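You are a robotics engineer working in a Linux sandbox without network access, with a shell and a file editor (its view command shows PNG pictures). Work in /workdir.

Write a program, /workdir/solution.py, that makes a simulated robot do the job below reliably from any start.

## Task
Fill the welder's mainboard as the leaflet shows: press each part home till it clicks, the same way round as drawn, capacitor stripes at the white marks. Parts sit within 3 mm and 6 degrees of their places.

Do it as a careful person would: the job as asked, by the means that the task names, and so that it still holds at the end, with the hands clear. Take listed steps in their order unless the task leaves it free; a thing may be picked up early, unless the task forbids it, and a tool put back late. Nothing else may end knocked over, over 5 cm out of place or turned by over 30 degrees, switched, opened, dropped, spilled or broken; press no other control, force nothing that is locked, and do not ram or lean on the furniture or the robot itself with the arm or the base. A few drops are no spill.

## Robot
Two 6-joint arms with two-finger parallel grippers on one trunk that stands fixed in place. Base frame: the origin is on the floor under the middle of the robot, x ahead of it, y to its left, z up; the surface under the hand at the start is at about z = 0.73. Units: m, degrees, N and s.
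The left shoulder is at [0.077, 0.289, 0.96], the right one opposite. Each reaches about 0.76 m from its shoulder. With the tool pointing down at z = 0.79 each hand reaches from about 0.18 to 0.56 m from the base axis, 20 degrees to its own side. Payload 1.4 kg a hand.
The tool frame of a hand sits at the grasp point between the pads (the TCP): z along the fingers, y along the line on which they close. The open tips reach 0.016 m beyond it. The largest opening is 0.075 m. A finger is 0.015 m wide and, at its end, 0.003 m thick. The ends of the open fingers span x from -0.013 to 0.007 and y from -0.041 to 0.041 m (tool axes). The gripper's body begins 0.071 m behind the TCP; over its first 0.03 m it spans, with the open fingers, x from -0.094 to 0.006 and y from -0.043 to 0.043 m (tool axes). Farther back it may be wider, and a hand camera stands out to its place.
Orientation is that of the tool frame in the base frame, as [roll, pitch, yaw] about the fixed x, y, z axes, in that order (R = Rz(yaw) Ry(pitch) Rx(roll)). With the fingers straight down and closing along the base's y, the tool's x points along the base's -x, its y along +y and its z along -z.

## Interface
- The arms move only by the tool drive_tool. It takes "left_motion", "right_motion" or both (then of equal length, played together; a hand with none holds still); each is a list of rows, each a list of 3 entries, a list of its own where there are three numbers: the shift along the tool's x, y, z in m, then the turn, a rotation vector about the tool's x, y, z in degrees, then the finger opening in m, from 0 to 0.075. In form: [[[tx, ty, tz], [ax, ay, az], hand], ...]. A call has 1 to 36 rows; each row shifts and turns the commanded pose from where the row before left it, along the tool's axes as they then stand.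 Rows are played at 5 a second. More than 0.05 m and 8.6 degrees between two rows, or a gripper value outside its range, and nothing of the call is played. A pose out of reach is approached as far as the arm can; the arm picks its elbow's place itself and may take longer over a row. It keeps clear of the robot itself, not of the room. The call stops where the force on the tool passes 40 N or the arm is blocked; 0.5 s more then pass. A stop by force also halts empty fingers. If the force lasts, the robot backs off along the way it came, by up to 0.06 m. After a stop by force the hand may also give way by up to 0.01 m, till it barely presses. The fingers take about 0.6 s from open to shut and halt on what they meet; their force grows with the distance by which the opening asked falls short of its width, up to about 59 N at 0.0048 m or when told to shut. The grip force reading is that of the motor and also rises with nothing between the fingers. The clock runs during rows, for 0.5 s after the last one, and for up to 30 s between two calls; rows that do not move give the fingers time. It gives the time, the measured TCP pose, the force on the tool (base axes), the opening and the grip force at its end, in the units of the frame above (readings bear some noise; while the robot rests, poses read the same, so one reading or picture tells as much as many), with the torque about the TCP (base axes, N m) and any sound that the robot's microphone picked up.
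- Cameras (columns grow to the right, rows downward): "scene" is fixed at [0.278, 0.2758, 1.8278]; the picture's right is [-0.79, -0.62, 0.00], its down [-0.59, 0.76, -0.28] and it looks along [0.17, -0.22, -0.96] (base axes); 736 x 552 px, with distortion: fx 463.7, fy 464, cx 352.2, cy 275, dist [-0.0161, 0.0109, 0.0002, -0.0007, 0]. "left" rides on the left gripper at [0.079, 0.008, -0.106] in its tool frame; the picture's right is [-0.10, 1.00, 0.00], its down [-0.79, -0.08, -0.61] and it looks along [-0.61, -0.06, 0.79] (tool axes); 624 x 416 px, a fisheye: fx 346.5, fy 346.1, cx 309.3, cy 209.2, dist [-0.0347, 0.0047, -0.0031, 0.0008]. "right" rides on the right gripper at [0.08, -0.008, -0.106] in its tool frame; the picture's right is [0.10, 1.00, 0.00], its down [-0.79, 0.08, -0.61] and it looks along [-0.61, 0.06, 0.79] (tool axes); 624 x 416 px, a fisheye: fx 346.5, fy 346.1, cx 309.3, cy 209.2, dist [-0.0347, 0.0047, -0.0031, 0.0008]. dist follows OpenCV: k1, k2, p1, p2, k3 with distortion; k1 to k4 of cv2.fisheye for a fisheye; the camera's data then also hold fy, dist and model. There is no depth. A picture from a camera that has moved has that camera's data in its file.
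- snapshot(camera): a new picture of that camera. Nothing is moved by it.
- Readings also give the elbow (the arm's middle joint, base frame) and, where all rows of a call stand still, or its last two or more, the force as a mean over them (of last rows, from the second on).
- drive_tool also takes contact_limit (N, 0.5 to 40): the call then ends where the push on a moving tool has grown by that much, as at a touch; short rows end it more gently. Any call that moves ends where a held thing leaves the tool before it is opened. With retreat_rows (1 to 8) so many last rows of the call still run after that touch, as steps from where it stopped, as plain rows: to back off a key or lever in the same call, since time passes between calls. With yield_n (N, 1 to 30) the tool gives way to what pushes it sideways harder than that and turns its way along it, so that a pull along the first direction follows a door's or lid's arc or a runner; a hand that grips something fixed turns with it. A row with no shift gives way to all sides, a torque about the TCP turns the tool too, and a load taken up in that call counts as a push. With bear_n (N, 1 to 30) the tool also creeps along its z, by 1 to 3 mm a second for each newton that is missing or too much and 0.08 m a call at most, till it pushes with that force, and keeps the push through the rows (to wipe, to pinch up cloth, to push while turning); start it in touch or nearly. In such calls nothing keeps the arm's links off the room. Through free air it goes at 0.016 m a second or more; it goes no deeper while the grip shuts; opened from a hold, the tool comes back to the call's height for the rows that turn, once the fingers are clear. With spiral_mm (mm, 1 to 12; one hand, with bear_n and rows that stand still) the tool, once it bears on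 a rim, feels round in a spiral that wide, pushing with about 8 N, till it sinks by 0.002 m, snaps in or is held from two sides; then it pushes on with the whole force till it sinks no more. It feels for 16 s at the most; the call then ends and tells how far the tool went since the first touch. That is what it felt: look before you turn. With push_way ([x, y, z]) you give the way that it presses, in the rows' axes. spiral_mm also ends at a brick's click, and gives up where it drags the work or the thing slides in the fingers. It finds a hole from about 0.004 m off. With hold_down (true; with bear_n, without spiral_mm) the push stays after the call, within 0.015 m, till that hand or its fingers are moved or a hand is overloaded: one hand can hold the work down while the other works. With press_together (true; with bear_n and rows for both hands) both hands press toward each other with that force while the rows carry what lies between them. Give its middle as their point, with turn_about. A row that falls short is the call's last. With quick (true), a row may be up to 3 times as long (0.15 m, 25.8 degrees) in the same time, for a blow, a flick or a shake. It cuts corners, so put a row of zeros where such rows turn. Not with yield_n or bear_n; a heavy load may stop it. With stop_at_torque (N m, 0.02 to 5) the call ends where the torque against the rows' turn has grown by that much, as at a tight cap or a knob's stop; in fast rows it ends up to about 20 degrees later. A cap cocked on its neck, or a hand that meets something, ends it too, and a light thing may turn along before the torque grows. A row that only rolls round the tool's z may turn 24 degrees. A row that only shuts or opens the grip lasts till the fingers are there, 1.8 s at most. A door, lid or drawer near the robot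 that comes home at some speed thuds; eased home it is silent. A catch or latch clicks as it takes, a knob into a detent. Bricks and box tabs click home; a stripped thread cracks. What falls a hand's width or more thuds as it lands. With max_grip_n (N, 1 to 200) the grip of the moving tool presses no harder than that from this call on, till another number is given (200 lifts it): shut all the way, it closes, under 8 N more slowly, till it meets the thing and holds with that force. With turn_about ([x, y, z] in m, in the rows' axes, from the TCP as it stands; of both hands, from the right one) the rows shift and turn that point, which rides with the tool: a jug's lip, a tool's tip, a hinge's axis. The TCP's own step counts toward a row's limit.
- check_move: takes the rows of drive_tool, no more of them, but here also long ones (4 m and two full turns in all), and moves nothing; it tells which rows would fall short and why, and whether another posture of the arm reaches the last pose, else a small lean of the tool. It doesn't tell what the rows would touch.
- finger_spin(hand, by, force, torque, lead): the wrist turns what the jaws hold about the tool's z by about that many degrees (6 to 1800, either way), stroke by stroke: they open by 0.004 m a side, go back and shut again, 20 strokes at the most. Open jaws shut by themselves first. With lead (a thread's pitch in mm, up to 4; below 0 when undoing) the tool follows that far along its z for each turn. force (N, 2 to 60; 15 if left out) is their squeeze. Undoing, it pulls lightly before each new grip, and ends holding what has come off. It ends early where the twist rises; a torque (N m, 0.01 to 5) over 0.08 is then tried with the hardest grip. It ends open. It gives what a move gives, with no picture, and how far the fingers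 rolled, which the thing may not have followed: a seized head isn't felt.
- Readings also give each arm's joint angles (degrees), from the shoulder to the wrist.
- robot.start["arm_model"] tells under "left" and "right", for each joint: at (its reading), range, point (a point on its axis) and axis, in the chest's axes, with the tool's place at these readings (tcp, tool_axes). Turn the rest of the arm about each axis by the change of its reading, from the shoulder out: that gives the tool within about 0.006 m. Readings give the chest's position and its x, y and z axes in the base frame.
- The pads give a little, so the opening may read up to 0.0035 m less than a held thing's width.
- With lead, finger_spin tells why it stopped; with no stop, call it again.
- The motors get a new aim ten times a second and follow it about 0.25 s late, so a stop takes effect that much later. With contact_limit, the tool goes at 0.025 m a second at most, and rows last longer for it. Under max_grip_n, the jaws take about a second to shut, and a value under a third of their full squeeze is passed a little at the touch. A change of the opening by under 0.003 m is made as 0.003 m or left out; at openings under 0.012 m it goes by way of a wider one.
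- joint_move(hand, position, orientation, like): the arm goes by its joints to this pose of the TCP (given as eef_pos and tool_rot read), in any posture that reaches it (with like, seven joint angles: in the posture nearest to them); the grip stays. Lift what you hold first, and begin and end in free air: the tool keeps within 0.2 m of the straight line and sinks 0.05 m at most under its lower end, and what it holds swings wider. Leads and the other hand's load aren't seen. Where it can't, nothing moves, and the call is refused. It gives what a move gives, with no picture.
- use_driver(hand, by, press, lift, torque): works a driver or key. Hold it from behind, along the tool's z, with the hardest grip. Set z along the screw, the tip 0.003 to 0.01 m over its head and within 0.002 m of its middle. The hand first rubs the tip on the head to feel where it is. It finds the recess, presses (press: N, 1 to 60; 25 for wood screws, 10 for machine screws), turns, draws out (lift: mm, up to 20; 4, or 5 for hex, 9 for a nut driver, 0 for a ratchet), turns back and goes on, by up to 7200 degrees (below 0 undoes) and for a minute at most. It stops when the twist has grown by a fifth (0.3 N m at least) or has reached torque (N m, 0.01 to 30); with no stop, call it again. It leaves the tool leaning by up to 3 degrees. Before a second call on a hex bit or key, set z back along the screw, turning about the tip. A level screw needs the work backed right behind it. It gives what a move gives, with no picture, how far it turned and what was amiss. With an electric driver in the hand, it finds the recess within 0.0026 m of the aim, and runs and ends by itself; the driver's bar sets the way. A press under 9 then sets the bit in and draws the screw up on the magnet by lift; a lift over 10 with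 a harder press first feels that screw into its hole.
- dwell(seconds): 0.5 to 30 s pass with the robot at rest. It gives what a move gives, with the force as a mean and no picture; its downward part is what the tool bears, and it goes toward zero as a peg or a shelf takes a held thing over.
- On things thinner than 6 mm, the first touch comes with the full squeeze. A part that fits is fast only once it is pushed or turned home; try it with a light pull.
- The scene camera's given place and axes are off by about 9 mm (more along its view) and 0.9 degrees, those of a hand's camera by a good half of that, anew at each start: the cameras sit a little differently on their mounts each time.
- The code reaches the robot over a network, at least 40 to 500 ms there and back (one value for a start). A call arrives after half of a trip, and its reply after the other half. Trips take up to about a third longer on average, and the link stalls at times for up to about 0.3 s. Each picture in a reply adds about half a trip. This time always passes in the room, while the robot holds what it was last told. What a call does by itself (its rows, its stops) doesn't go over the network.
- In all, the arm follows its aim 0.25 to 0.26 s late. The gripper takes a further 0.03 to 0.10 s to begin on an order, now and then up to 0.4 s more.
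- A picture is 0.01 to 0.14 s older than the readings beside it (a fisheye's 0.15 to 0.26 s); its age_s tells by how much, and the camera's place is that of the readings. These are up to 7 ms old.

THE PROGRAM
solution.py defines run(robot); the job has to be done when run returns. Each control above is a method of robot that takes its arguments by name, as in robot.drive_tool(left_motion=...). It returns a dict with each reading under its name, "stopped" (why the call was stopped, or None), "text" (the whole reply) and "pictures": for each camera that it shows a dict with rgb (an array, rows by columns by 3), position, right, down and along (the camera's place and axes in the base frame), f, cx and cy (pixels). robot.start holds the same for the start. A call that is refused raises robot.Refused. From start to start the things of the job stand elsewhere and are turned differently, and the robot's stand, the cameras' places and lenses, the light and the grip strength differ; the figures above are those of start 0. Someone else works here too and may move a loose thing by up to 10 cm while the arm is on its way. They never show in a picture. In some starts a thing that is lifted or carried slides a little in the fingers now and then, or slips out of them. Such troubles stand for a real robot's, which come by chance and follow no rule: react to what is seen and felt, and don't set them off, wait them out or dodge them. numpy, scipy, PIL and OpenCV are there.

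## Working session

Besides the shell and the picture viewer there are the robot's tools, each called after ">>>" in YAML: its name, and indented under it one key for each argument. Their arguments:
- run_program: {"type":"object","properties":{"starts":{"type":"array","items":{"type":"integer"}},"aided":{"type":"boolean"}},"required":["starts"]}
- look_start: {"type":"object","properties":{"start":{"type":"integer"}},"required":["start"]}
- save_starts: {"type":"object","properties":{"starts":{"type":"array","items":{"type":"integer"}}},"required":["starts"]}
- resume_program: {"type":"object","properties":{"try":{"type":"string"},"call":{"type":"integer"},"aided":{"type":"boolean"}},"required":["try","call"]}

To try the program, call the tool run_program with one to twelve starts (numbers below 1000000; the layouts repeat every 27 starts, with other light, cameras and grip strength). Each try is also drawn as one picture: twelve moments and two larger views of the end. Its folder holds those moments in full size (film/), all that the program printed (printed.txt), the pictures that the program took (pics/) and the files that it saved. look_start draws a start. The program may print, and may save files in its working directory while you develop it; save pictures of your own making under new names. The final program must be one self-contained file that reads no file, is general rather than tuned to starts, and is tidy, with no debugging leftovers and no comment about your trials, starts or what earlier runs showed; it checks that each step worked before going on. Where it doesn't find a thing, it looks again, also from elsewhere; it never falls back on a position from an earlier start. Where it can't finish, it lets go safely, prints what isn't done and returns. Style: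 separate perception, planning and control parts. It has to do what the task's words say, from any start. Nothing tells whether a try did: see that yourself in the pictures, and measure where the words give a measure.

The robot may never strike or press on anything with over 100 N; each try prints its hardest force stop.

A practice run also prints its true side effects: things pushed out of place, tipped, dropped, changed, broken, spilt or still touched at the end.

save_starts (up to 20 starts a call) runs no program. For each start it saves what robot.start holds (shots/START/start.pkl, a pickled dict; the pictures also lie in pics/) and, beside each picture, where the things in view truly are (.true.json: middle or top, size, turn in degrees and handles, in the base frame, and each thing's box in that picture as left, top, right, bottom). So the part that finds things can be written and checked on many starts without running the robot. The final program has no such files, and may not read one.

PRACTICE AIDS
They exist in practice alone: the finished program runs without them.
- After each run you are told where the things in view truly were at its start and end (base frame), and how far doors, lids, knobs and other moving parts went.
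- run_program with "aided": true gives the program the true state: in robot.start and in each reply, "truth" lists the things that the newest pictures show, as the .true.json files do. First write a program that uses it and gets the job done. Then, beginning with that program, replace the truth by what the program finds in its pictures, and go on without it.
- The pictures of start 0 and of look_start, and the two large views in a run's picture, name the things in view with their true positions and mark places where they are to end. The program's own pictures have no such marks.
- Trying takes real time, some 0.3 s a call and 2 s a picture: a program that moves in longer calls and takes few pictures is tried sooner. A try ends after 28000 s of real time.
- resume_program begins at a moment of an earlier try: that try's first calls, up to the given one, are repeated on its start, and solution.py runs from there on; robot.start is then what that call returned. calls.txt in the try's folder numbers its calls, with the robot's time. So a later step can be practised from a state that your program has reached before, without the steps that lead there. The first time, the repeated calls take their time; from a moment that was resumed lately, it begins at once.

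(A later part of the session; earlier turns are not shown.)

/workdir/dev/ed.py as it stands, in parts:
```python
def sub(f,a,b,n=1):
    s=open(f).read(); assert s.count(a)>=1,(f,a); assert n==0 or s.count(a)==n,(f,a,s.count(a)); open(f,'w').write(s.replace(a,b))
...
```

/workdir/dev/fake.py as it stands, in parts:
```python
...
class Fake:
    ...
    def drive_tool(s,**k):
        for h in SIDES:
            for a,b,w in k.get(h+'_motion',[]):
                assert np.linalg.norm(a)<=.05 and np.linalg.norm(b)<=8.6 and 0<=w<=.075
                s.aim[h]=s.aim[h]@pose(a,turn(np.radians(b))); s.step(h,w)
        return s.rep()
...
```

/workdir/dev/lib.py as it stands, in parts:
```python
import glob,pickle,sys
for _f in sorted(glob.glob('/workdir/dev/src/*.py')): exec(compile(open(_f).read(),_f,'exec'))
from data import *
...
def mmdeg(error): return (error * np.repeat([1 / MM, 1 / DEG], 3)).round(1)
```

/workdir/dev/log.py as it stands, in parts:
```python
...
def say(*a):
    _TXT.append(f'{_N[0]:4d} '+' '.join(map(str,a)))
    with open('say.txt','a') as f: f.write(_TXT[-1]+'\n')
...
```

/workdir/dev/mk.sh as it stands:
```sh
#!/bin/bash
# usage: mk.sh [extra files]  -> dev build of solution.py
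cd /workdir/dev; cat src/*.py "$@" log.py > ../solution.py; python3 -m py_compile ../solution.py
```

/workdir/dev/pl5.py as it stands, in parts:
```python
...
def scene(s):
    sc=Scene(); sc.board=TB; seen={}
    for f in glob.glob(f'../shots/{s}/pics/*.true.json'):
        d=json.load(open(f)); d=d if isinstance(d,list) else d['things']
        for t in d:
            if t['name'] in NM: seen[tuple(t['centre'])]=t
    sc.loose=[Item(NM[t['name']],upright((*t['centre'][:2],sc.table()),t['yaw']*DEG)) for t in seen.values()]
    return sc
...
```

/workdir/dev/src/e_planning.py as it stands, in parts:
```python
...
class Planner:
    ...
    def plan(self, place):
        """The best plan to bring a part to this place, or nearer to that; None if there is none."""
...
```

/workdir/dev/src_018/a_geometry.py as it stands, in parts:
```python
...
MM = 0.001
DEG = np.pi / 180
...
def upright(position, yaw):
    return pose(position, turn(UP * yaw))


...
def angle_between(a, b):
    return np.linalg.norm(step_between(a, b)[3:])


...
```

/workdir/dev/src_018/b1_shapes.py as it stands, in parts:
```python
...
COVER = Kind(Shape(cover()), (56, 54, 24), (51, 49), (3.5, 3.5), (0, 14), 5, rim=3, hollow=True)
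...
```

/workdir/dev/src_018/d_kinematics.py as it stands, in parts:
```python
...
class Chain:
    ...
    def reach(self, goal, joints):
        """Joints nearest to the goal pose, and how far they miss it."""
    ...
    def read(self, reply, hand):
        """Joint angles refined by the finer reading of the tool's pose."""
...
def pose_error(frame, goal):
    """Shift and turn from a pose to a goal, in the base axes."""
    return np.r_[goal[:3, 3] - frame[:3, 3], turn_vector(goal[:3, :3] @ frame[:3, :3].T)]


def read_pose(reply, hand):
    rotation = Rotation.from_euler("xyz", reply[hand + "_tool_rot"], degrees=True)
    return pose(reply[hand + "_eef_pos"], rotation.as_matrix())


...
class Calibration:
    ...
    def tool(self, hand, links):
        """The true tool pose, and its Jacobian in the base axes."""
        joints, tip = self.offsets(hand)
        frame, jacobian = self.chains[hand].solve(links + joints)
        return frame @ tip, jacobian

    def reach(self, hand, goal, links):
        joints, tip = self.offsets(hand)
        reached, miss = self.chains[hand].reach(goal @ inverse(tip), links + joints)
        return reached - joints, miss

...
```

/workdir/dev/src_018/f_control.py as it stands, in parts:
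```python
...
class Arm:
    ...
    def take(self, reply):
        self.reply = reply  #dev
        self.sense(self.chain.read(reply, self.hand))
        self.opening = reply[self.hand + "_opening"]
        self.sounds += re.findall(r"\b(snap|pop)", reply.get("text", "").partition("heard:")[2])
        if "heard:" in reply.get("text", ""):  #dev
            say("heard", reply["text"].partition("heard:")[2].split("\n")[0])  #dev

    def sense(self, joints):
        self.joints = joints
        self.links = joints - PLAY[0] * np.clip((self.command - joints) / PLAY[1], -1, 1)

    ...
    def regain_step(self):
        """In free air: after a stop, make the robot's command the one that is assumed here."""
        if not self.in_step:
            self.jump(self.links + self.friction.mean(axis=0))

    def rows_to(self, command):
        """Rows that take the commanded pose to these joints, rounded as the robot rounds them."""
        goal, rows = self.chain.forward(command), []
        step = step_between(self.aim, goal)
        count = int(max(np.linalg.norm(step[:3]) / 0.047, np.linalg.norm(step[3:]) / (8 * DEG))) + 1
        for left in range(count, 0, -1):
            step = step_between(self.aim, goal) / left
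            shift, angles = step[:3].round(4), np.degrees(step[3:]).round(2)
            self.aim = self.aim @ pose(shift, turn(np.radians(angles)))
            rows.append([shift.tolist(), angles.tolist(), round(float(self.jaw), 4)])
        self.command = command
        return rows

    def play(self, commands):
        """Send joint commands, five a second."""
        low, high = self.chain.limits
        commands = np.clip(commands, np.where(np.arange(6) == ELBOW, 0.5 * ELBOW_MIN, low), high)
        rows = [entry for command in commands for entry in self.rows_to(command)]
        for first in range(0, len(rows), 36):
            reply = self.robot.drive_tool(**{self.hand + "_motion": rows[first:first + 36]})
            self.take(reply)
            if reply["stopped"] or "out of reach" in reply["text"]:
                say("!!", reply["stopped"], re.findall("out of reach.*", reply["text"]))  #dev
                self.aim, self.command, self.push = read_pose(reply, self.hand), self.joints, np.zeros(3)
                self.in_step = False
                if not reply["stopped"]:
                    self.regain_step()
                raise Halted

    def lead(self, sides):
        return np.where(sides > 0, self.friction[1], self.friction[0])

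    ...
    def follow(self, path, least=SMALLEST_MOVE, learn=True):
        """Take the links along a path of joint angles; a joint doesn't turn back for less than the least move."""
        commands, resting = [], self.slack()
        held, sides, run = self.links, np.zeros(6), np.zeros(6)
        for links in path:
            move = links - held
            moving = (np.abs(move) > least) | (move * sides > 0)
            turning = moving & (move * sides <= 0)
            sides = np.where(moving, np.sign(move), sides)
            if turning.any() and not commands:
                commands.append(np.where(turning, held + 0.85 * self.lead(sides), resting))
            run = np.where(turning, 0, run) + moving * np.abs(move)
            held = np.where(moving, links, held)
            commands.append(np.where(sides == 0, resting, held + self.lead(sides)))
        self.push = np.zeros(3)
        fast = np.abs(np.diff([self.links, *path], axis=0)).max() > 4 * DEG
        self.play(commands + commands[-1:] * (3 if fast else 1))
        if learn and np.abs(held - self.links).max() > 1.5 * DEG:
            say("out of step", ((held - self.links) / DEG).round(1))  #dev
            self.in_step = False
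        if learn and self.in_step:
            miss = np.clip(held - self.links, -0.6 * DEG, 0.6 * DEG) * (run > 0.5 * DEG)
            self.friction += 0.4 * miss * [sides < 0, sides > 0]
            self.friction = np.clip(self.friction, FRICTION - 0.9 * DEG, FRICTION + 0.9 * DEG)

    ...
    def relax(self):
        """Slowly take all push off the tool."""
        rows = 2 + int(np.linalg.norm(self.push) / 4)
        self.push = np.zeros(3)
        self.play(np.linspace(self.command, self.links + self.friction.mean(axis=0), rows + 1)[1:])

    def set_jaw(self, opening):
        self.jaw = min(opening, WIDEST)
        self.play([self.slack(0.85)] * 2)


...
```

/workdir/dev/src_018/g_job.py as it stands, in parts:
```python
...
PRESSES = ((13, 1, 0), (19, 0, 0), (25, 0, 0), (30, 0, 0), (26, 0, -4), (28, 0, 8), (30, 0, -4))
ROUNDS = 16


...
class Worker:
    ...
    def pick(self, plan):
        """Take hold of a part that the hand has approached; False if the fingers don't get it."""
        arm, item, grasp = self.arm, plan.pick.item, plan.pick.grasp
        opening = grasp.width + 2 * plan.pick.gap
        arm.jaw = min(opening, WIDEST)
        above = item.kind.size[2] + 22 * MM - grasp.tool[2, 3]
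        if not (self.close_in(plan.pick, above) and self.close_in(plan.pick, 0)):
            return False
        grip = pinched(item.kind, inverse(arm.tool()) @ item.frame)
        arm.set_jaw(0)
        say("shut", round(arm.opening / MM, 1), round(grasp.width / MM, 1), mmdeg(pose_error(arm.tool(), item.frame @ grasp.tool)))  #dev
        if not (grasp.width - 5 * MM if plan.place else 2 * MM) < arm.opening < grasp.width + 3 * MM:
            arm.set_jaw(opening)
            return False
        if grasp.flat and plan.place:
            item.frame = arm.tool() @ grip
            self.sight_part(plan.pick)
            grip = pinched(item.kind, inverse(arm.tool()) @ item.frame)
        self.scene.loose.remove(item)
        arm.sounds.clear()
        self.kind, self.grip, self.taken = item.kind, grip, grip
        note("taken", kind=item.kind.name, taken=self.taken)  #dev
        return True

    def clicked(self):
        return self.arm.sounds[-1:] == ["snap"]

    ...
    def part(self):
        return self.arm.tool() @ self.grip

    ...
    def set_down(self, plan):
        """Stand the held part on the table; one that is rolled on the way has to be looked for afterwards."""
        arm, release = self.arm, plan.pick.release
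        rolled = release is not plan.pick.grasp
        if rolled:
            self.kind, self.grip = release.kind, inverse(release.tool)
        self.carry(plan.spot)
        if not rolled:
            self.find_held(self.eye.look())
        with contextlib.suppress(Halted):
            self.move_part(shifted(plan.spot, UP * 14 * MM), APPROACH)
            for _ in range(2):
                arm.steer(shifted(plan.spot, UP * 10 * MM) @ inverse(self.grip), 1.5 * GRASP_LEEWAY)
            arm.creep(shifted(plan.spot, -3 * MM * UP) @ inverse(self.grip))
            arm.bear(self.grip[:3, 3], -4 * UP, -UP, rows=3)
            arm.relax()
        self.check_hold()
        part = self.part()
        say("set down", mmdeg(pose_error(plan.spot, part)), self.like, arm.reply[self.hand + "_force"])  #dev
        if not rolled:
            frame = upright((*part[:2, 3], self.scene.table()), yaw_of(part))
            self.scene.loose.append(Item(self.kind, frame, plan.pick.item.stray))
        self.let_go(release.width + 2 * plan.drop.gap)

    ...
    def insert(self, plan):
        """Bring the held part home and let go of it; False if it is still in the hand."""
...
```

```bash
cd /workdir/dev; grep -n -A12 "def read" src/d_kinematics.py src/a_geometry.py | head -60; cat > /tmp/e.py <<'E'
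import sys; sys.path.insert(0,'/workdir/dev')
from ed import sub
f='/workdir/dev/src/f_control.py'
sub(f,'''        self.reply = reply  #dev
        self.sense(self.chain.read(reply, self.hand))
''','''        self.reply = reply
        self.sense(self.chain.read(reply, self.hand))
''')
sub(f,'''    def rows_to(self, command):''','''    def lose_step(self):
        """The robot has given up the command; it now holds about the pose that it reads."""
        self.aim, self.command, self.push = read_pose(self.reply, self.hand), self.joints, np.zeros(3)
        self.in_step = False

    def rows_to(self, command):''')
sub(f,'''            reply = self.robot.drive_tool(**{self.hand + "_motion": rows[first:first + 36]})
            self.take(reply)
            if reply["stopped"] or "out of reach" in reply["text"]:
                say("!!", reply["stopped"], re.findall("out of reach.*", reply["text"]))  #dev
                self.aim, self.command, self.push = read_pose(reply, self.hand), self.joints, np.zeros(3)
                self.in_step = False
                if not reply["stopped"]:
                    self.regain_step()
                raise Halted
''','''            reply = self.robot.drive_tool(**{self.hand + "_motion": rows[first:first + 36]})
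            self.take(reply)
            clipped = "out of reach" in reply["text"]
            # A block between two calls isn't reported; it shows as a firm push that has gone.
            eased = -self.push[2] > 10 and reply[self.hand + "_force"][2] < -0.4 * self.push[2]
            if reply["stopped"] or clipped or eased:
                say("!!", reply["stopped"], re.findall("out of reach.*", reply["text"]), "EASED" * bool(eased and not reply["stopped"]))  #dev
                self.lose_step()
                if clipped and not reply["stopped"]:
                    self.regain_step()
                raise Halted
''')
sub(f,'''        if learn and np.abs(held - self.links).max() > 1.5 * DEG:
            say("out of step", ((held - self.links) / DEG).round(1))  #dev
            self.in_step = False
''','''        astray = np.abs(held - self.links).max() if learn else 0
        if astray > 1.5 * DEG:
            say("out of step", ((held - self.links) / DEG).round(1))  #dev
            self.in_step = False
        if astray > 6 * DEG:
            self.lose_step()
            raise Halted
''')
sub(f,'''        """Slowly take all push off the tool."""
        rows = 2 + int(np.linalg.norm(self.push) / 4)
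        self.push = np.zeros(3)
        self.play(np.linspace(self.command, self.links + self.friction.mean(axis=0), rows + 1)[1:])
''','''        """Slowly take all push off the tool; a firm one in two steps, to feel that it was still there."""
        for share in (0.7, 0) if np.linalg.norm(self.push) > 15 else (0,):
            rows = 2 + int((1 - share) * np.linalg.norm(self.push) / 4)
            rest = self.links + self.friction.mean(axis=0)
            self.push = share * self.push
            self.play(np.linspace(self.command, rest + share * (self.command - rest), rows + 1)[1:])
''')
f='/workdir/dev/src/g_job.py'
sub(f,'''        if not (grasp.width - 5 * MM if plan.place else 2 * MM) < arm.opening < grasp.width + 3 * MM:
            arm.set_jaw(opening)
            return False
''','''        held = (grasp.width - 5 * MM if plan.place else 2 * MM) < arm.opening < grasp.width + 3 * MM
        if not held or self.crosswise(item, grasp):
            arm.set_jaw(opening)
            return False
''')
sub(f,'''    def clicked(self):''','''    def crosswise(self, item, grasp):
        """The cover looks square; if the fingers find it a quarter turn off, correct its pose and say so."""
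        mean = COVER.size[:2].mean()
        if item.kind is not COVER or (self.arm.opening + PAD_GIVE > mean) == (grasp.width > mean):
            return False
        say("crosswise")  #dev
        item.frame = min((item.frame @ upright(0, quarter * DEG) for quarter in (-90, 90)),
                         key=lambda frame: angle_between(frame, self.scene.board))
        return True

    def clicked(self):''')
sub(f,'''ROUNDS = 16
''','''PAD_GIVE = 0.7 * MM
ROUNDS = 16
''')
sub(f,'''        say("set down", mmdeg(pose_error(plan.spot, part)), self.like, arm.reply[self.hand + "_force"])  #dev
''','''        say("set down", mmdeg(pose_error(plan.spot, part)), self.like, arm.reply[self.hand + "_force"])  #dev
        if part[2, 3] > plan.spot[2, 3] + 12 * MM:
            raise Halted
''')
E
python3 /tmp/e.py; grep -h "set down" ../runs/01[6789]_start*/say.txt | awk -F'[][]' '{split($2,a," "); print a[3]}' | sort -n | tail -8
```

```text
src/d_kinematics.py:60:    def read(self, reply, hand):
src/d_kinematics.py-61-        """Joint angles refined by the finer reading of the tool's pose."""
src/d_kinematics.py-62-        joints = np.radians(reply[hand + "_joint angles"])[JOINTS]
src/d_kinematics.py-63-        frame, jacobian = self.solve(joints)
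src/d_kinematics.py-64-        error = pose_error(frame, read_pose(reply, hand))
src/d_kinematics.py-65-        weight = spread(0.08, 0.05)
src/d_kinematics.py-66-        normal = jacobian.T @ weight @ jacobian + np.eye(6) / (0.04 * DEG) ** 2
src/d_kinematics.py-67-        return joints + np.linalg.solve(normal, jacobian.T @ weight @ error)
src/d_kinematics.py-68-
src/d_kinematics.py-69-
src/d_kinematics.py-70-def pose_error(frame, goal):
src/d_kinematics.py-71-    """Shift and turn from a pose to a goal, in the base axes."""
src/d_kinematics.py-72-    return np.r_[goal[:3, 3] - frame[:3, 3], turn_vector(goal[:3, :3] @ frame[:3, :3].T)]
--
src/d_kinematics.py:75:def read_pose(reply, hand):
src/d_kinematics.py-76-    rotation = Rotation.from_euler("xyz", reply[hand + "_tool_rot"], degrees=True)
src/d_kinematics.py-77-    return pose(reply[hand + "_eef_pos"], rotation.as_matrix())
src/d_kinematics.py-78-
src/d_kinematics.py-79-
src/d_kinematics.py:80:def read_camera(data):
src/d_kinematics.py-81-    return pose(data["position"], turn(turn_vector(np.array([data["right"], data["down"], data["along"]]).T)))
src/d_kinematics.py-82-
src/d_kinematics.py-83-
src/d_kinematics.py-84-class Calibration:
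src/d_kinematics.py-85-    """Each arm's joint and tool offsets and the board's pose, filtered from sightings of the board."""
src/d_kinematics.py-86-
src/d_kinematics.py-87-    def __init__(self, chains):
src/d_kinematics.py-88-        self.chains = chains
src/d_kinematics.py-89-        self.slots = {hand: np.arange(12) + 12 * k for k, hand in enumerate(chains)}
src/d_kinematics.py-90-        self.state = np.zeros(30)
src/d_kinematics.py-91-        arm = np.r_[np.array([1.5, 0.7, 0.7, 2, 2, 2]) * DEG, [1.5 * MM] * 2, 2.5 * MM, [0.3 * DEG] * 3]
src/d_kinematics.py-92-        board = np.r_[0.1, 0.1, 6 * MM, 0.1 * DEG, 0.1 * DEG, 20 * DEG]
4.7
4.7
4.9
5.5
5.8
8.4
14.8
238.9
```

```bash
cd /workdir/dev; grep -B3 -A3 "set down \[[^]]* 14.8 " ../runs/01[6789]_start*/say.txt | cut -c1-200; cat dv_f.py; ./mk.sh dv_f.py
```

```text
../runs/016_start4/say.txt- 166 down [ 3.   0.4 -0.3 -0.1 -0.7 -0.1] [-10.6  -0.1   2.1  -0.1   0.6   0. ] 0.45
../runs/016_start4/say.txt- 169 shut 55.4 54.2 [ 0.5  0.3  1.  -0.6 -0.6 -0.2]
../runs/016_start4/say.txt- 174 out of step [-0.3  0.4 -0.  -0.5 -1.6  0.2]
../runs/016_start4/say.txt: 177 set down [ 5.7  5.2 14.8  4.6 -1.9 -0.5] p0.87 1.5 [-1.7, 0.2, 2.0]
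../runs/016_start4/say.txt- 183 search left (0.34, 0.27, 0.95, 0, 0) [('cover', array([0.37 , 0.284, 0.727]), -29, 0.94)]
../runs/016_start4/say.txt- 183 PLAN F1 F2 left tilt 20 side -1 cost 0.0 [0.37  0.284 0.727] 
../runs/016_start4/say.txt- 185 look True True [] [-0.3  2.1  0.4  1.8 -0.7  0. ] 0.95

ROUNDS=7
def run(robot):
    job=Job(robot); job.begin()
    for place in LEAFLET[:3]: job.fill(place)
    job.park()
```

>>> run_program:
  starts: [57,31,30,56,33,61]
  aided: true

```text
start 57: the program ran to its end; ended at 409 s after 201 calls; force stops 0; side effects: none; picture: runs/020_start57/film.png
truly, at the start (base frame, m): bus capacitor middle [0.602, 0.265, 0.755], turned -125.0 degrees; bus capacitor middle [0.618, 0.353, 0.755], turned -55.0 degrees; bus capacitor middle [0.52, 0.38, 0.755], turned -73.0 degrees; bus capacitor middle [0.624, 0.474, 0.755], turned -106.0 degrees; auxiliary transformer middle [0.591, -0.248, 0.751], turned -112.0 degrees; mains choke middle [0.659, -0.327, 0.753], turned -88.0 degrees; plug-in relay middle [0.474, 0.259, 0.747], turned -62.0 degrees; plug-in relay middle [0.477, 0.323, 0.747], turned -83.0 degrees; diode bridge middle [0.31, 0.384, 0.739], turned -112.0 degrees; clip-on heat sink middle [0.381, -0.224, 0.748], turned -64.0 degrees; clip-on heat sink middle [0.433, -0.271, 0.748], turned -68.0 degrees; gate driver card middle [0.528, -0.266, 0.752], turned -111.0 degrees; gate driver card middle [0.571, -0.369, 0.752], turned -89.0 degrees; board fuse middle [0.52, 0.279, 0.735], turned -67.0 degrees; board fuse middle [0.402, 0.356, 0.735], turned -67.0 degrees; fuse cover middle [0.519, 0.449, 0.742], turned -87.0 degrees
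truly, at the end (base frame, m): bus capacitor middle [0.602, 0.265, 0.755], turned -125.0 degrees; bus capacitor middle [0.618, 0.353, 0.755], turned -55.0 degrees; bus capacitor middle [0.52, 0.38, 0.755], turned -73.0 degrees; bus capacitor middle [0.624, 0.474, 0.755], turned -106.0 degrees; auxiliary transformer middle [0.591, -0.248, 0.751], turned -112.0 degrees; mains choke middle [0.659, -0.327, 0.753], turned -88.0 degrees; plug-in relay middle [0.474, 0.259, 0.747], turned -62.0 degrees; plug-in relay middle [0.477, 0.323, 0.747], turned -83.0 degrees; diode bridge middle [0.31, 0.384, 0.739], turned -112.0 degrees; clip-on heat sink middle [0.381, -0.224, 0.748], turned -64.0 degrees; clip-on heat sink middle [0.433, -0.271, 0.748], turned -68.0 degrees; gate driver card middle [0.528, -0.266, 0.752], turned -111.0 degrees; gate driver card middle [0.571, -0.369, 0.752], turned -89.0 degrees; board fuse middle [0.455, 0.151, 0.771], turned -90.0 degrees; board fuse middle [0.482, 0.151, 0.771], turned -90.0 degrees; fuse cover middle [0.468, 0.15, 0.772], turned 90.0 degrees
cpu 60 F2:2

start 31: the program ran to its end; ended at 231 s after 120 calls; force stops 0; side effects: none; picture: runs/020_start31/film.png
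truly, at the start (base frame, m): bus capacitor middle [0.573, 0.232, 0.755], turned -79.0 degrees; bus capacitor middle [0.654, 0.267, 0.755], turned -65.0 degrees; bus capacitor middle [0.541, 0.399, 0.755], turned -92.0 degrees; bus capacitor middle [0.601, 0.404, 0.755], turned -126.0 degrees; auxiliary transformer middle [0.6, -0.22, 0.751], turned -96.0 degrees; mains choke middle [0.543, -0.311, 0.753], turned -101.0 degrees; plug-in relay middle [0.4, 0.192, 0.747], turned -94.0 degrees; plug-in relay middle [0.572, 0.334, 0.747], turned -76.0 degrees; diode bridge middle [0.424, 0.385, 0.739], turned -96.0 degrees; clip-on heat sink middle [0.438, -0.255, 0.748], turned -110.0 degrees; clip-on heat sink middle [0.493, -0.324, 0.748], turned -92.0 degrees; gate driver card middle [0.448, -0.316, 0.752], turned -68.0 degrees; gate driver card middle [0.526, -0.418, 0.752], turned -66.0 degrees; board fuse middle [0.313, 0.178, 0.735], turned -111.0 degrees; board fuse middle [0.377, 0.262, 0.735], turned -92.0 degrees; fuse cover middle [0.481, 0.496, 0.742], turned -105.0 degrees
truly, at the end (base frame, m): bus capacitor middle [0.573, 0.232, 0.755], turned -79.0 degrees; bus capacitor middle [0.654, 0.267, 0.755], turned -65.0 degrees; bus capacitor middle [0.541, 0.399, 0.755], turned -92.0 degrees; bus capacitor middle [0.601, 0.404, 0.755], turned -126.0 degrees; auxiliary transformer middle [0.6, -0.22, 0.751], turned -96.0 degrees; mains choke middle [0.543, -0.311, 0.753], turned -101.0 degrees; plug-in relay middle [0.4, 0.192, 0.747], turned -94.0 degrees; plug-in relay middle [0.572, 0.334, 0.747], turned -76.0 degrees; diode bridge middle [0.424, 0.385, 0.739], turned -96.0 degrees; clip-on heat sink middle [0.438, -0.255, 0.748], turned -110.0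 degrees; clip-on heat sink middle [0.493, -0.324, 0.748], turned -92.0 degrees; gate driver card middle [0.448, -0.316, 0.752], turned -68.0 degrees; gate driver card middle [0.526, -0.418, 0.752], turned -66.0 degrees; board fuse middle [0.455, 0.151, 0.771], turned -90.0 degrees; board fuse middle [0.482, 0.151, 0.771], turned -90.0 degrees; fuse cover middle [0.468, 0.15, 0.772], turned -90.0 degrees
cpu 33

start 30: the program ran to its end; ended at 332 s after 170 calls; force stops 0; side effects: none; picture: runs/020_start30/film.png
truly, at the start (base frame, m): bus capacitor middle [0.602, 0.265, 0.755], turned -125.0 degrees; bus capacitor middle [0.618, 0.353, 0.755], turned -55.0 degrees; bus capacitor middle [0.52, 0.38, 0.755], turned -73.0 degrees; bus capacitor middle [0.624, 0.474, 0.755], turned -106.0 degrees; auxiliary transformer middle [0.591, -0.248, 0.751], turned -112.0 degrees; mains choke middle [0.659, -0.327, 0.753], turned -88.0 degrees; plug-in relay middle [0.474, 0.259, 0.747], turned -62.0 degrees; plug-in relay middle [0.477, 0.323, 0.747], turned -83.0 degrees; diode bridge middle [0.31, 0.384, 0.739], turned -112.0 degrees; clip-on heat sink middle [0.381, -0.224, 0.748], turned -64.0 degrees; clip-on heat sink middle [0.433, -0.271, 0.748], turned -68.0 degrees; gate driver card middle [0.528, -0.266, 0.752], turned -111.0 degrees; gate driver card middle [0.571, -0.369, 0.752], turned -89.0 degrees; board fuse middle [0.52, 0.279, 0.735], turned -67.0 degrees; board fuse middle [0.402, 0.356, 0.735], turned -67.0 degrees; fuse cover middle [0.519, 0.449, 0.742], turned -87.0 degrees
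truly, at the end (base frame, m): bus capacitor middle [0.602, 0.265, 0.755], turned -125.0 degrees; bus capacitor middle [0.618, 0.353, 0.755], turned -55.0 degrees; bus capacitor middle [0.52, 0.38, 0.755], turned -73.0 degrees; bus capacitor middle [0.624, 0.474, 0.755], turned -106.0 degrees; auxiliary transformer middle [0.591, -0.248, 0.751], turned -112.0 degrees; mains choke middle [0.659, -0.327, 0.753], turned -88.0 degrees; plug-in relay middle [0.474, 0.259, 0.747], turned -62.0 degrees; plug-in relay middle [0.477, 0.323, 0.747], turned -83.0 degrees; diode bridge middle [0.31, 0.384, 0.739], turned -112.0 degrees; clip-on heat sink middle [0.381, -0.224, 0.748], turned -64.0 degrees; clip-on heat sink middle [0.433, -0.271, 0.748], turned -68.0 degrees; gate driver card middle [0.528, -0.266, 0.752], turned -111.0 degrees; gate driver card middle [0.571, -0.369, 0.752], turned -89.0 degrees; board fuse middle [0.455, 0.151, 0.771], turned -90.0 degrees; board fuse middle [0.482, 0.15, 0.771], turned -90.0 degrees; fuse cover middle [0.468, 0.15, 0.772], turned -90.0 degrees
cpu 42 F1:F2:mishap:<run_path>.Halted

start 56: the program ran to its end; ended at 235 s after 129 calls; force stops 0; side effects: none; picture: runs/020_start56/film.png
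truly, at the start (base frame, m): bus capacitor middle [0.629, 0.289, 0.755], turned -72.0 degrees; bus capacitor middle [0.541, 0.323, 0.755], turned -106.0 degrees; bus capacitor middle [0.604, 0.411, 0.755], turned -69.0 degrees; bus capacitor middle [0.484, 0.394, 0.755], turned -74.0 degrees; auxiliary transformer middle [0.612, -0.194, 0.751], turned -90.0 degrees; mains choke middle [0.634, -0.33, 0.753], turned -116.0 degrees; plug-in relay middle [0.408, 0.16, 0.747], turned -83.0 degrees; plug-in relay middle [0.601, 0.229, 0.747], turned -82.0 degrees; diode bridge middle [0.331, 0.31, 0.739], turned -56.0 degrees; clip-on heat sink middle [0.393, -0.128, 0.748], turned -97.0 degrees; clip-on heat sink middle [0.485, -0.218, 0.748], turned -94.0 degrees; gate driver card middle [0.489, -0.326, 0.752], turned -72.0 degrees; gate driver card middle [0.482, -0.412, 0.752], turned -124.0 degrees; board fuse middle [0.297, 0.155, 0.735], turned -65.0 degrees; board fuse middle [0.339, 0.24, 0.735], turned -128.0 degrees; fuse cover middle [0.375, 0.489, 0.742], turned -104.0 degrees
truly, at the end (base frame, m): bus capacitor middle [0.629, 0.289, 0.755], turned -72.0 degrees; bus capacitor middle [0.541, 0.323, 0.755], turned -106.0 degrees; bus capacitor middle [0.604, 0.411, 0.755], turned -69.0 degrees; bus capacitor middle [0.484, 0.394, 0.755], turned -74.0 degrees; auxiliary transformer middle [0.612, -0.194, 0.751], turned -90.0 degrees; mains choke middle [0.634, -0.33, 0.753], turned -116.0 degrees; plug-in relay middle [0.408, 0.16, 0.747], turned -83.0 degrees; plug-in relay middle [0.601, 0.229, 0.747], turned -82.0 degrees; diode bridge middle [0.331, 0.31, 0.739], turned -56.0 degrees; clip-on heat sink middle [0.393, -0.128, 0.748], turned -97.0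 degrees; clip-on heat sink middle [0.485, -0.218, 0.748], turned -94.0 degrees; gate driver card middle [0.489, -0.326, 0.752], turned -72.0 degrees; gate driver card middle [0.482, -0.412, 0.752], turned -124.0 degrees; board fuse middle [0.455, 0.151, 0.771], turned -90.0 degrees; board fuse middle [0.482, 0.151, 0.771], turned -90.0 degrees; fuse cover middle [0.468, 0.15, 0.772], turned -90.0 degrees
cpu 38

start 33: the program ran to its end; ended at 386 s after 217 calls; force stops 0; side effects: none; picture: runs/020_start33/film.png
truly, at the start (base frame, m): bus capacitor middle [0.606, 0.257, 0.755], turned -110.0 degrees; bus capacitor middle [0.56, 0.353, 0.755], turned -73.0 degrees; bus capacitor middle [0.502, 0.405, 0.755], turned -87.0 degrees; bus capacitor middle [0.584, 0.498, 0.755], turned -80.0 degrees; auxiliary transformer middle [0.541, -0.247, 0.751], turned -100.0 degrees; mains choke middle [0.603, -0.23, 0.753], turned -113.0 degrees; plug-in relay middle [0.503, 0.227, 0.747], turned -90.0 degrees; plug-in relay middle [0.478, 0.287, 0.747], turned -117.0 degrees; diode bridge middle [0.542, 0.286, 0.739], turned -122.0 degrees; clip-on heat sink middle [0.42, -0.25, 0.748], turned -83.0 degrees; clip-on heat sink middle [0.595, -0.31, 0.748], turned -100.0 degrees; gate driver card middle [0.465, -0.292, 0.752], turned -71.0 degrees; gate driver card middle [0.467, -0.365, 0.752], turned -113.0 degrees; board fuse middle [0.346, 0.152, 0.735], turned -54.0 degrees; board fuse middle [0.413, 0.344, 0.735], turned -102.0 degrees; fuse cover middle [0.378, 0.479, 0.742], turned -114.0 degrees
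truly, at the end (base frame, m): bus capacitor middle [0.606, 0.257, 0.755], turned -110.0 degrees; bus capacitor middle [0.56, 0.353, 0.755], turned -73.0 degrees; bus capacitor middle [0.502, 0.405, 0.755], turned -87.0 degrees; bus capacitor middle [0.584, 0.498, 0.755], turned -80.0 degrees; auxiliary transformer middle [0.541, -0.247, 0.751], turned -100.0 degrees; mains choke middle [0.603, -0.23, 0.753], turned -113.0 degrees; plug-in relay middle [0.503, 0.227, 0.747], turned -90.0 degrees; plug-in relay middle [0.478, 0.287, 0.747], turned -117.0 degrees; diode bridge middle [0.542, 0.286, 0.739], turned -122.0 degrees; clip-on heat sink middle [0.42, -0.25, 0.748], turned -83.0 degrees; clip-on heat sink middle [0.595, -0.31, 0.748], turned -100.0 degrees; gate driver card middle [0.465, -0.292, 0.752], turned -71.0 degrees; gate driver card middle [0.467, -0.365, 0.752], turned -113.0 degrees; board fuse middle [0.455, 0.151, 0.771], turned -90.0 degrees; board fuse middle [0.482, 0.151, 0.771], turned -90.0 degrees; fuse cover middle [0.468, 0.15, 0.772], turned -90.0 degrees
cpu 62 F2:2

start 61: the program ran to its end; ended at 237 s after 125 calls; force stops 0; side effects: none; picture: runs/020_start61/film.png
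truly, at the start (base frame, m): bus capacitor middle [0.564, 0.273, 0.755], turned -72.0 degrees; bus capacitor middle [0.619, 0.34, 0.755], turned -83.0 degrees; bus capacitor middle [0.524, 0.391, 0.755], turned -85.0 degrees; bus capacitor middle [0.572, 0.447, 0.755], turned -101.0 degrees; auxiliary transformer middle [0.611, -0.254, 0.751], turned -70.0 degrees; mains choke middle [0.551, -0.236, 0.753], turned -55.0 degrees; plug-in relay middle [0.39, 0.221, 0.747], turned -73.0 degrees; plug-in relay middle [0.471, 0.297, 0.747], turned -102.0 degrees; diode bridge middle [0.426, 0.399, 0.739], turned -68.0 degrees; clip-on heat sink middle [0.393, -0.201, 0.748], turned -66.0 degrees; clip-on heat sink middle [0.446, -0.2, 0.748], turned -72.0 degrees; gate driver card middle [0.546, -0.3, 0.752], turned -122.0 degrees; gate driver card middle [0.531, -0.382, 0.752], turned -71.0 degrees; board fuse middle [0.359, 0.159, 0.735], turned -117.0 degrees; board fuse middle [0.336, 0.317, 0.735], turned -99.0 degrees; fuse cover middle [0.499, 0.491, 0.742], turned -87.0 degrees
truly, at the end (base frame, m): bus capacitor middle [0.564, 0.273, 0.755], turned -72.0 degrees; bus capacitor middle [0.619, 0.34, 0.755], turned -83.0 degrees; bus capacitor middle [0.524, 0.391, 0.755], turned -85.0 degrees; bus capacitor middle [0.572, 0.447, 0.755], turned -101.0 degrees; auxiliary transformer middle [0.611, -0.254, 0.751], turned -70.0 degrees; mains choke middle [0.551, -0.236, 0.753], turned -55.0 degrees; plug-in relay middle [0.39, 0.221, 0.747], turned -73.0 degrees; plug-in relay middle [0.471, 0.297, 0.747], turned -102.0 degrees; diode bridge middle [0.426, 0.399, 0.739], turned -68.0 degrees; clip-on heat sink middle [0.393, -0.201, 0.748], turned -66.0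 degrees; clip-on heat sink middle [0.446, -0.2, 0.748], turned -72.0 degrees; gate driver card middle [0.546, -0.3, 0.752], turned -122.0 degrees; gate driver card middle [0.531, -0.382, 0.752], turned -71.0 degrees; board fuse middle [0.482, 0.151, 0.771], turned -90.0 degrees; board fuse middle [0.455, 0.151, 0.771], turned -90.0 degrees; fuse cover middle [0.468, 0.15, 0.772], turned -90.0 degrees
cpu 30
```

```bash
cd /workdir; for s in 57 30 33; do echo "=== $s"; cat runs/020_start$s/say.txt | grep -v "hover\|aim \|F2[568]\|F30\|F19" | awk '$1>60' | cut -c1-170; done
```

```text
=== 57
  61 heard  snap
  61 F6     [ 1.  -0.1 -0.3] [0.  0.1 0.1]  SNAP F4.5
  62 RESULT F1 0
  64 PLAN F2 left tilt 15 side -1 cost 1.5 [0.521 0.285 0.73 ] 
  66 look True True [] [ 0.1  0.9  1.3 -0.1  0.2  1. ] 0.95
  68 down [  1.   -1.  -18.4  -0.1  -0.1  -0. ] [-0.3 -1.1  0.1 -0.  -0.1  0.3] 0.93
  72 down [-0.6 -1.1  0.7 -0.1  0.1 -0.1] [-1.1 -0.4 -0.2  0.1 -0.1 -0.2] 0.88
  73 shut 36.9 38.0 [-2.1 -1.2  0.8 -0.2  0.2 -0.3]
  74 down [-2.  -0.9  0.3 -0.1  0.2  0. ] [ 0.3  0.  -0.1  0.1 -0.2 -0.5] 0.87
  84 touch  [ 4.6 -1.8 -0.7] [-0.6  8.7  0. ]   
  87 sweep  [ 3.1 -1.1 -0.3] [-0.4  8.6 -0.3] b0.80 p0.48 -0.5  
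  90 sweep  [ 2.7 -1.3 -0.2] [-0.6  8.7 -0.3] b0.80 p0.50 -0.5  
  91 F6     [ 3.6 -0.8  3.2] [ 0.9  0.7 -0.1]   F5.1
  92 F13    [ 4.  -2.5  2. ] [ 0.7  0.9 -0.2]   F17.9
  95 !! stopped in row 7 (left hand): the arm was blocked (hand on something outside); the commanded pose is now the measured one [] 
  98 !! stopped in row 7 (left hand): the arm was blocked (hand on something outside); the commanded pose is now the measured one [] 
 100 end    [ 1.4 -0.9  0.2] [ 3.4  5.9 -0.3] b0.81 p0.47 -0.5  
 111 touch  [ 5.7 -3.5  4.5] [-0.4  8.4 -0.1]   
 114 sweep  [ 3.  -1.1 -0.3] [-0.5  8.7 -0.7] b0.80 p0.49 -0.5  
 117 sweep  [ 2.5 -1.4 -0.2] [-0.7  8.8 -0.6] b0.80 p0.51 -0.4  
 118 F6     [ 3.5 -0.8  3.6] [ 0.8  0.4 -0.2]   F4.5
 119 F13    [ 3.9 -2.7  2.3] [ 0.6  0.4 -0.3]   F17.6
 128 end    [ 1.2 -1.   0.8] [ 2.2  5.5 -0.3] b0.82 p0.47 -0.4  
 137 touch  [ 1.2 -0.2  3.1] [-0.4  8.8 -0.1]   
 140 sweep  [ 1.  -1.1  2.6] [-0.5  9.3 -1.1] b0.79 p0.57 -0.3  
 141 F6     [-0.1 -1.   0.9] [ 0.3  0.9 -0. ]   F2.2
 142 heard  snap
 142 F13    [ 0.3 -2.6 -1.9] [ 0.1  0.9 -0.2]  SNAP F16.7
 143 RESULT F2 2
 147 search left (0.46, 0.05, 0.94, 0, 5) []
 149 search left (0.33, 0.08, 0.95, 0, 0) []
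 151 search left (0.43, 0.2, 0.95, -25, 8) [('cover', array([0.519, 0.456, 0.727]), -175, 0.96)]
 151 PLAN F1 F2 left tilt 15 side -1 cost 0.2 [0.519 0.456 0.727] 
 153 look False False [('cover', array([0.519, 0.453, 0.728]))] [0. 0. 0. 0. 0. 0.] 0.96
 153 PLAN F1 F2 left tilt 0 side 0 cost 1.0 [0.519 0.453 0.728] DETOUR cover h-86 -> cover [0.36 0.28] h91 t0
 156 look True True [] [ 1.1  1.5  0.1  0.5 -0.1  0.1] 0.97
 158 down [ -0.3   0.3 -30.5   0.3   0.1  -0.2] [-0.3  0.4  0.8 -0.7  0.5  0.1] 0.97
 160 down [-0.1 -0.2 -5.4 -0.1  0.1 -0.2] [-0.   0.   0.6 -0.8  0.6 -0. ] 0.91
 162 shut 53.3 54.0 [-0.2 -1.3  1.  -0.2  0.   0.2]
 170 set down [-2.8 -1.6  0.7 -0.   0.4 -0.5] p0.92 0.2 [0.8, 0.8, 2.2]
 172 PLAN F1 F2 left tilt 20 side -1 cost 0.0 [0.357 0.278 0.728] 
 174 look True True [] [-0.8  2.3  0.7 -0.2 -0.4  0.7] 0.95
 176 down [  2.1   0.7 -26.9  -0.1  -0.3   0.3] [-0.2  0.2  0.2 -0.1 -1.  -0.1] 0.94
 180 down [-0.   1.3 -4.  -0.   0.   0.3] [-0.7 -0.4  0.4 -0.2 -1.3  0. ] 0.9
 182 shut 55.4 56.0 [-1.7  0.3  0.1 -0.2  0.1 -0.3]
 192 touch  [ 3.2 -3.1  1.9] [ 2.8  3.5 -0.1]   
 195 sweep  [-0.7 -0.2  0. ] [ 3.   4.2 -0.5] b0.85 p0.76 0.8  
 196 F6     [ 0.  -0.2  0.5] [-0.   0.2 -0.1]   F7.2
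 197 heard  snap
 197 F13    [ 0.8 -2.2 -1.6] [-0.1  0.2 -0.2]  SNAP F18.6
 198 RESULT F1 F2 0
=== 30
  61 sweep  [ 2.6 -1.5  0.8] [-0.8  8.3 -0.7] b0.79 p0.50 -0.1  
  64 sweep  [ 2.6 -1.4  0.8] [-1.1  8.4 -0.4] b0.79 p0.49 -0.1  
  65 heard  snap
  65 F6     [ 1.6 -1.   0.4] [ 0.   0.6 -0. ]  SNAP F4.4
  66 RESULT F1 0
  68 PLAN F2 left tilt 10 side -1 cost 1.0 [0.519 0.284 0.73 ] 
  70 look True True [] [ 0.3  0.2  1.1 -0.1  0.1  1. ] 0.89
  72 down [  0.3  -1.4 -14.8   0.1   0.   -0.3] [-3.9 -0.7 -0.1  0.   0.   1.1] 0.9
  76 down [ 1.5 -1.5  1.2  0.  -0.3 -0.2] [ 1.6 -0.1  0.   0.  -0.  -0.7] 0.88
  79 shut 37.1 38.0 [ 0.6 -0.1  0.7  0.6  0.2  0.2]
  80 down [ 1.4  0.6  0.3  0.1 -0.1 -0. ] [ 0.8  0.1 -0.   0.1 -0.  -0.5] 0.92
  91 touch  [ 5.  -2.   1.5] [-0.2  8.1 -0.2]   
  94 sweep  [ 2.5 -2.1  0.6] [-0.5 10.4 -2.3] b0.75 p0.47 -0.4  
  97 sweep  [ 0.  -2.4  0.7] [-0.5 10.3 -1.9] b0.74 p0.50 -0.2  
  98 heard  snap
  98 F6     [ 0.6 -1.8  0.4] [ 0.6  0.4 -1. ]  SNAP F4.2
  99 RESULT F2 0
 101 PLAN F1 F2 left tilt 0 side 0 cost 1.0 [0.515 0.431 0.736] DETOUR cover h89 -> cover [0.36 0.28] h91 t0
 103 look True True [] [ 0.4 11.1  4.5  0.8  0.6  6. ] 0.86
 103 PLAN F1 F2 left tilt 0 side 0 cost 1.0 [0.516 0.442 0.74 ] DETOUR cover h95 -> cover [0.36 0.28] h91 t0
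 106 look True True [] [-0.3  3.9  2.5  5.4  2.1  0.3] 0.86
 108 down [  0.4   2.4 -29.1  -0.1   0.3   0.4] [ 1.6 -5.2  4.   2.3  1.  -0.4] 0.88
 112 down [ 1.   0.8 -2.3  0.1 -0.1 -0.1] [ 0.2 -1.3 -1.8  3.3  1.4  0.1] 0.84
 117 shut 53.1 54.0 [ 0.3 -1.1  1.  -0.  -0.3 -0.1]
 122 out of step [ 0.1  0.6 -0.  -1.7  0.2  0.3]
 123 out of step [ 0.1  0.5  0.1 -1.7  0.1  0.3]
 126 set down [-5.  -2.4 13.2 -0.4  0.9 -0.4] p0.65 -1.8 [-0.3, 0.6, 1.8]
 126 RESULT F1 F2 mishap <run_path>.Halted
 137 set down [-2.4 -1.6 12.7 -0.8  0.6 -0.2] p0.64 -1.9 [-0.9, 0.5, 2.9]
 141 search left (0.34, 0.27, 0.95, 0, 0) [('cover', array([0.359, 0.297, 0.728]), -89, 0.96)]
 141 PLAN F1 F2 left tilt 20 side -1 cost 0.0 [0.359 0.297 0.728] 
 143 look True True [] [-0.9 -1.1  1.5 -0.4 -0.8 -0.2] 0.94
 145 down [  0.1   0.7 -26.4   0.1  -0.2   0.1] [-0.2 -1.4  0.1 -0.2 -1.  -0.1] 0.91
 147 down [ 1.  -0.2 -2.9  0.1  0.1  0.2] [-0.2  1.6  0.8 -0.3 -1.4  0.2] 0.87
 149 shut 55.4 56.0 [ 0.2 -0.   0.4 -0.4  0.1 -0.1]
 159 touch  [ 3.6 -3.1  2.1] [ 2.8  3.2 -0.1]   
 162 sweep  [-0.4 -0.5  0.7] [ 2.3  3.  -0.5] b0.81 p0.78 0.6  
 163 F6     [ 0.4 -0.2  1.4] [ 0.  -0.1 -0. ]   F8.1
 164 F13    [ 0.9 -1.6  0.1] [-0.2 -0.1 -0.2]   F16.7
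 165 heard  snap
 167 RESULT F1 F2 0
=== 33
  61 RESULT F1 0
  63 PLAN F2 left tilt 10 side -1 cost 0.0 [0.345 0.154 0.728] 
  65 look True True [] [-0.4 -0.9  0.4 -0.1  0.2 -0.7] 0.86
  67 down [  0.1  -1.  -15.9  -0.3  -0.5   0.2] [ 8.2  0.7  0.  -0.   0.   0. ] 0.0
  67 PLAN F2 left tilt 15 side -1 cost 1.8 [0.345 0.154 0.728] 
  70 look False False [] [0. 0. 0. 0. 0. 0.] 0.86
  73 search left (0.33, 0.08, 0.95, 0, 0) []
  75 search left (0.34, 0.27, 0.95, 0, 0) []
  77 search left (0.43, 0.2, 0.95, -25, 8) []
  78 out of step [-0.1 -0.1  0.5  2.  -0.2 -0.1]
  79 search left (0.46, 0.05, 0.94, 0, 5) []
  83 search left (0.42, 0.38, 0.96, 25, 5) []
  85 search left (0.5, 0.3, 0.94, 0, 8) []
  87 search left (0.33, 0.46, 0.95, 0, 0) [('fuse', array([0.249, 0.171, 0.724]), -55, 0.98)]
  87 PLAN F2 left tilt -20 side 0 cost 3.3 [0.249 0.171 0.724] DETOUR fuse h-55 -> fuse [0.36 0.16] h-90 t-20
  89 look True True [] [-0.9  1.4  1.9 -0.1 -0.   0.2] 0.77
  91 down [  1.2  -0.4 -17.6  -0.2  -0.3  -0.1] [ 0.7 -0.1  0.  -0.  -0.   0.2] 0.75
  95 down [-0.9  1.7  0.9  0.4  0.4  0.3] [-1.   0.5 -0.1  0.1  0.   0.7] 0.67
  98 shut 8.9 10.0 [ 0.6 -0.1 -0.9 -0.5 -0.1  0.1]
 106 set down [ 4.5 -3.3  6.8 -0.3 -0.8 -0.1] p0.31 2.5 [-2.2, 0.8, 1.7]
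 108 PLAN F2 left tilt 15 side -1 cost 1.8 [0.364 0.157 0.725] 
 110 look True True [] [ 0.5 -1.1  1.8 -0.   0.3  0.1] 0.86
 112 down [  0.5  -0.1 -17.7   0.2  -0.1  -0.1] [-0.3 -0.2 -0.1  0.   0.1  0.2] 0.86
 115 down [ 0.7 -1.5  0.8 -0.4 -0.2 -0. ] [-1.5  0.1 -0.2  0.1  0.  -0. ] 0.86
 116 shut 36.8 38.0 [-1.  -0.1  0.6  0.  -0.2  0.2]
 117 down [-1.3 -0.4  0.6 -0.  -0.2 -0. ] [ 0.1  0.4 -0.1 -0.  -0.   0.8] 0.78
 127 touch  [ 3.1 -1.4  2.1] [-0.8  8.9  0. ]   
 130 sweep  [ 3.1 -1.4  0.2] [-1.   9.3 -1. ] b0.73 p0.47 -0.2  
 133 sweep  [ 2.7 -1.5  0.3] [-1.3  9.1 -0.8] b0.75 p0.50 -0.1  
 134 F6     [ 3.9 -1.3  4.3] [ 0.4  0.5 -0.9]   F5.2
 135 F13    [ 4.8 -2.9  2.7] [ 0.1  0.6 -1.2]   F17.4
 144 end    [ 2.  -1.2  1.5] [ 0.5  4.7 -1. ] b0.76 p0.59 -0.2  
 153 touch  [ 6.4 -1.9  1.4] [-0.3  8.7 -0.2]   
 156 sweep  [ 2.9 -1.3  0.3] [-1.1  9.5 -0.8] b0.74 p0.50 -0.1  
 159 sweep  [ 2.5 -1.5  0.3] [-1.9  9.6 -0.8] b0.75 p0.52 -0.1  
 160 F6     [ 3.9 -1.4  4.2] [ 0.6  0.5 -0.7]   F5.4
 161 F13    [ 4.4 -2.9  2.4] [ 0.3  0.6 -0.9]   F17.5
 170 end    [ 1.4 -1.3  1.4] [ 0.9  5.  -1.6] b0.77 p0.60 -0.2  
 179 touch  [ 1.5 -0.9  4.1] [-0.8  8.1  0. ]   
 182 sweep  [-0.4 -1.1  2.5] [-1.4  8.6 -0.5] b0.76 p0.55 -0.1  
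 183 F6     [-0.1 -1.   2.1] [-0.1  0.2  0.2]   F2.7
 184 heard  snap
 184 F13    [ 0.5 -2.4 -1.2] [-0.3  0.3  0.1]  SNAP F16.9
 185 RESULT F2 2
 187 PLAN F1 F2 left tilt 20 side -1 cost 0.0 [0.375 0.483 0.726] 
 189 look True True [] [ 1.6 -0.5  0.8 -1.5 -1.2 -0.3] 0.94
 191 down [  1.9   2.  -26.4   0.3  -0.3   0.2] [-0.2  0.2  0.4 -0.9 -0.9  0.1] 0.92
 194 down [ 0.   0.  -3.  -0.  -0.3 -0.2] [ 0.4  0.8  0.2 -1.1 -1.3 -0. ] 0.77
 196 shut 55.3 56.0 [-0.3 -1.4 -0.1 -0.6 -0.1  0.1]
 206 touch  [ 3.6 -3.5  1.8] [ 3.   3.9 -0.1]   
 209 sweep  [-0.6 -0.   0.5] [ 3.1  3.8 -0.4] b0.80 p0.64 1.0  
 210 F6     [-0.3  0.1  1.1] [-0.1  0.4 -0.1]   F8.3
 211 F13    [ 0.6 -1.3 -0.5] [-0.3  0.4 -0.3]   F16.4
 212 heard  snap
 214 RESULT F1 F2 0
```

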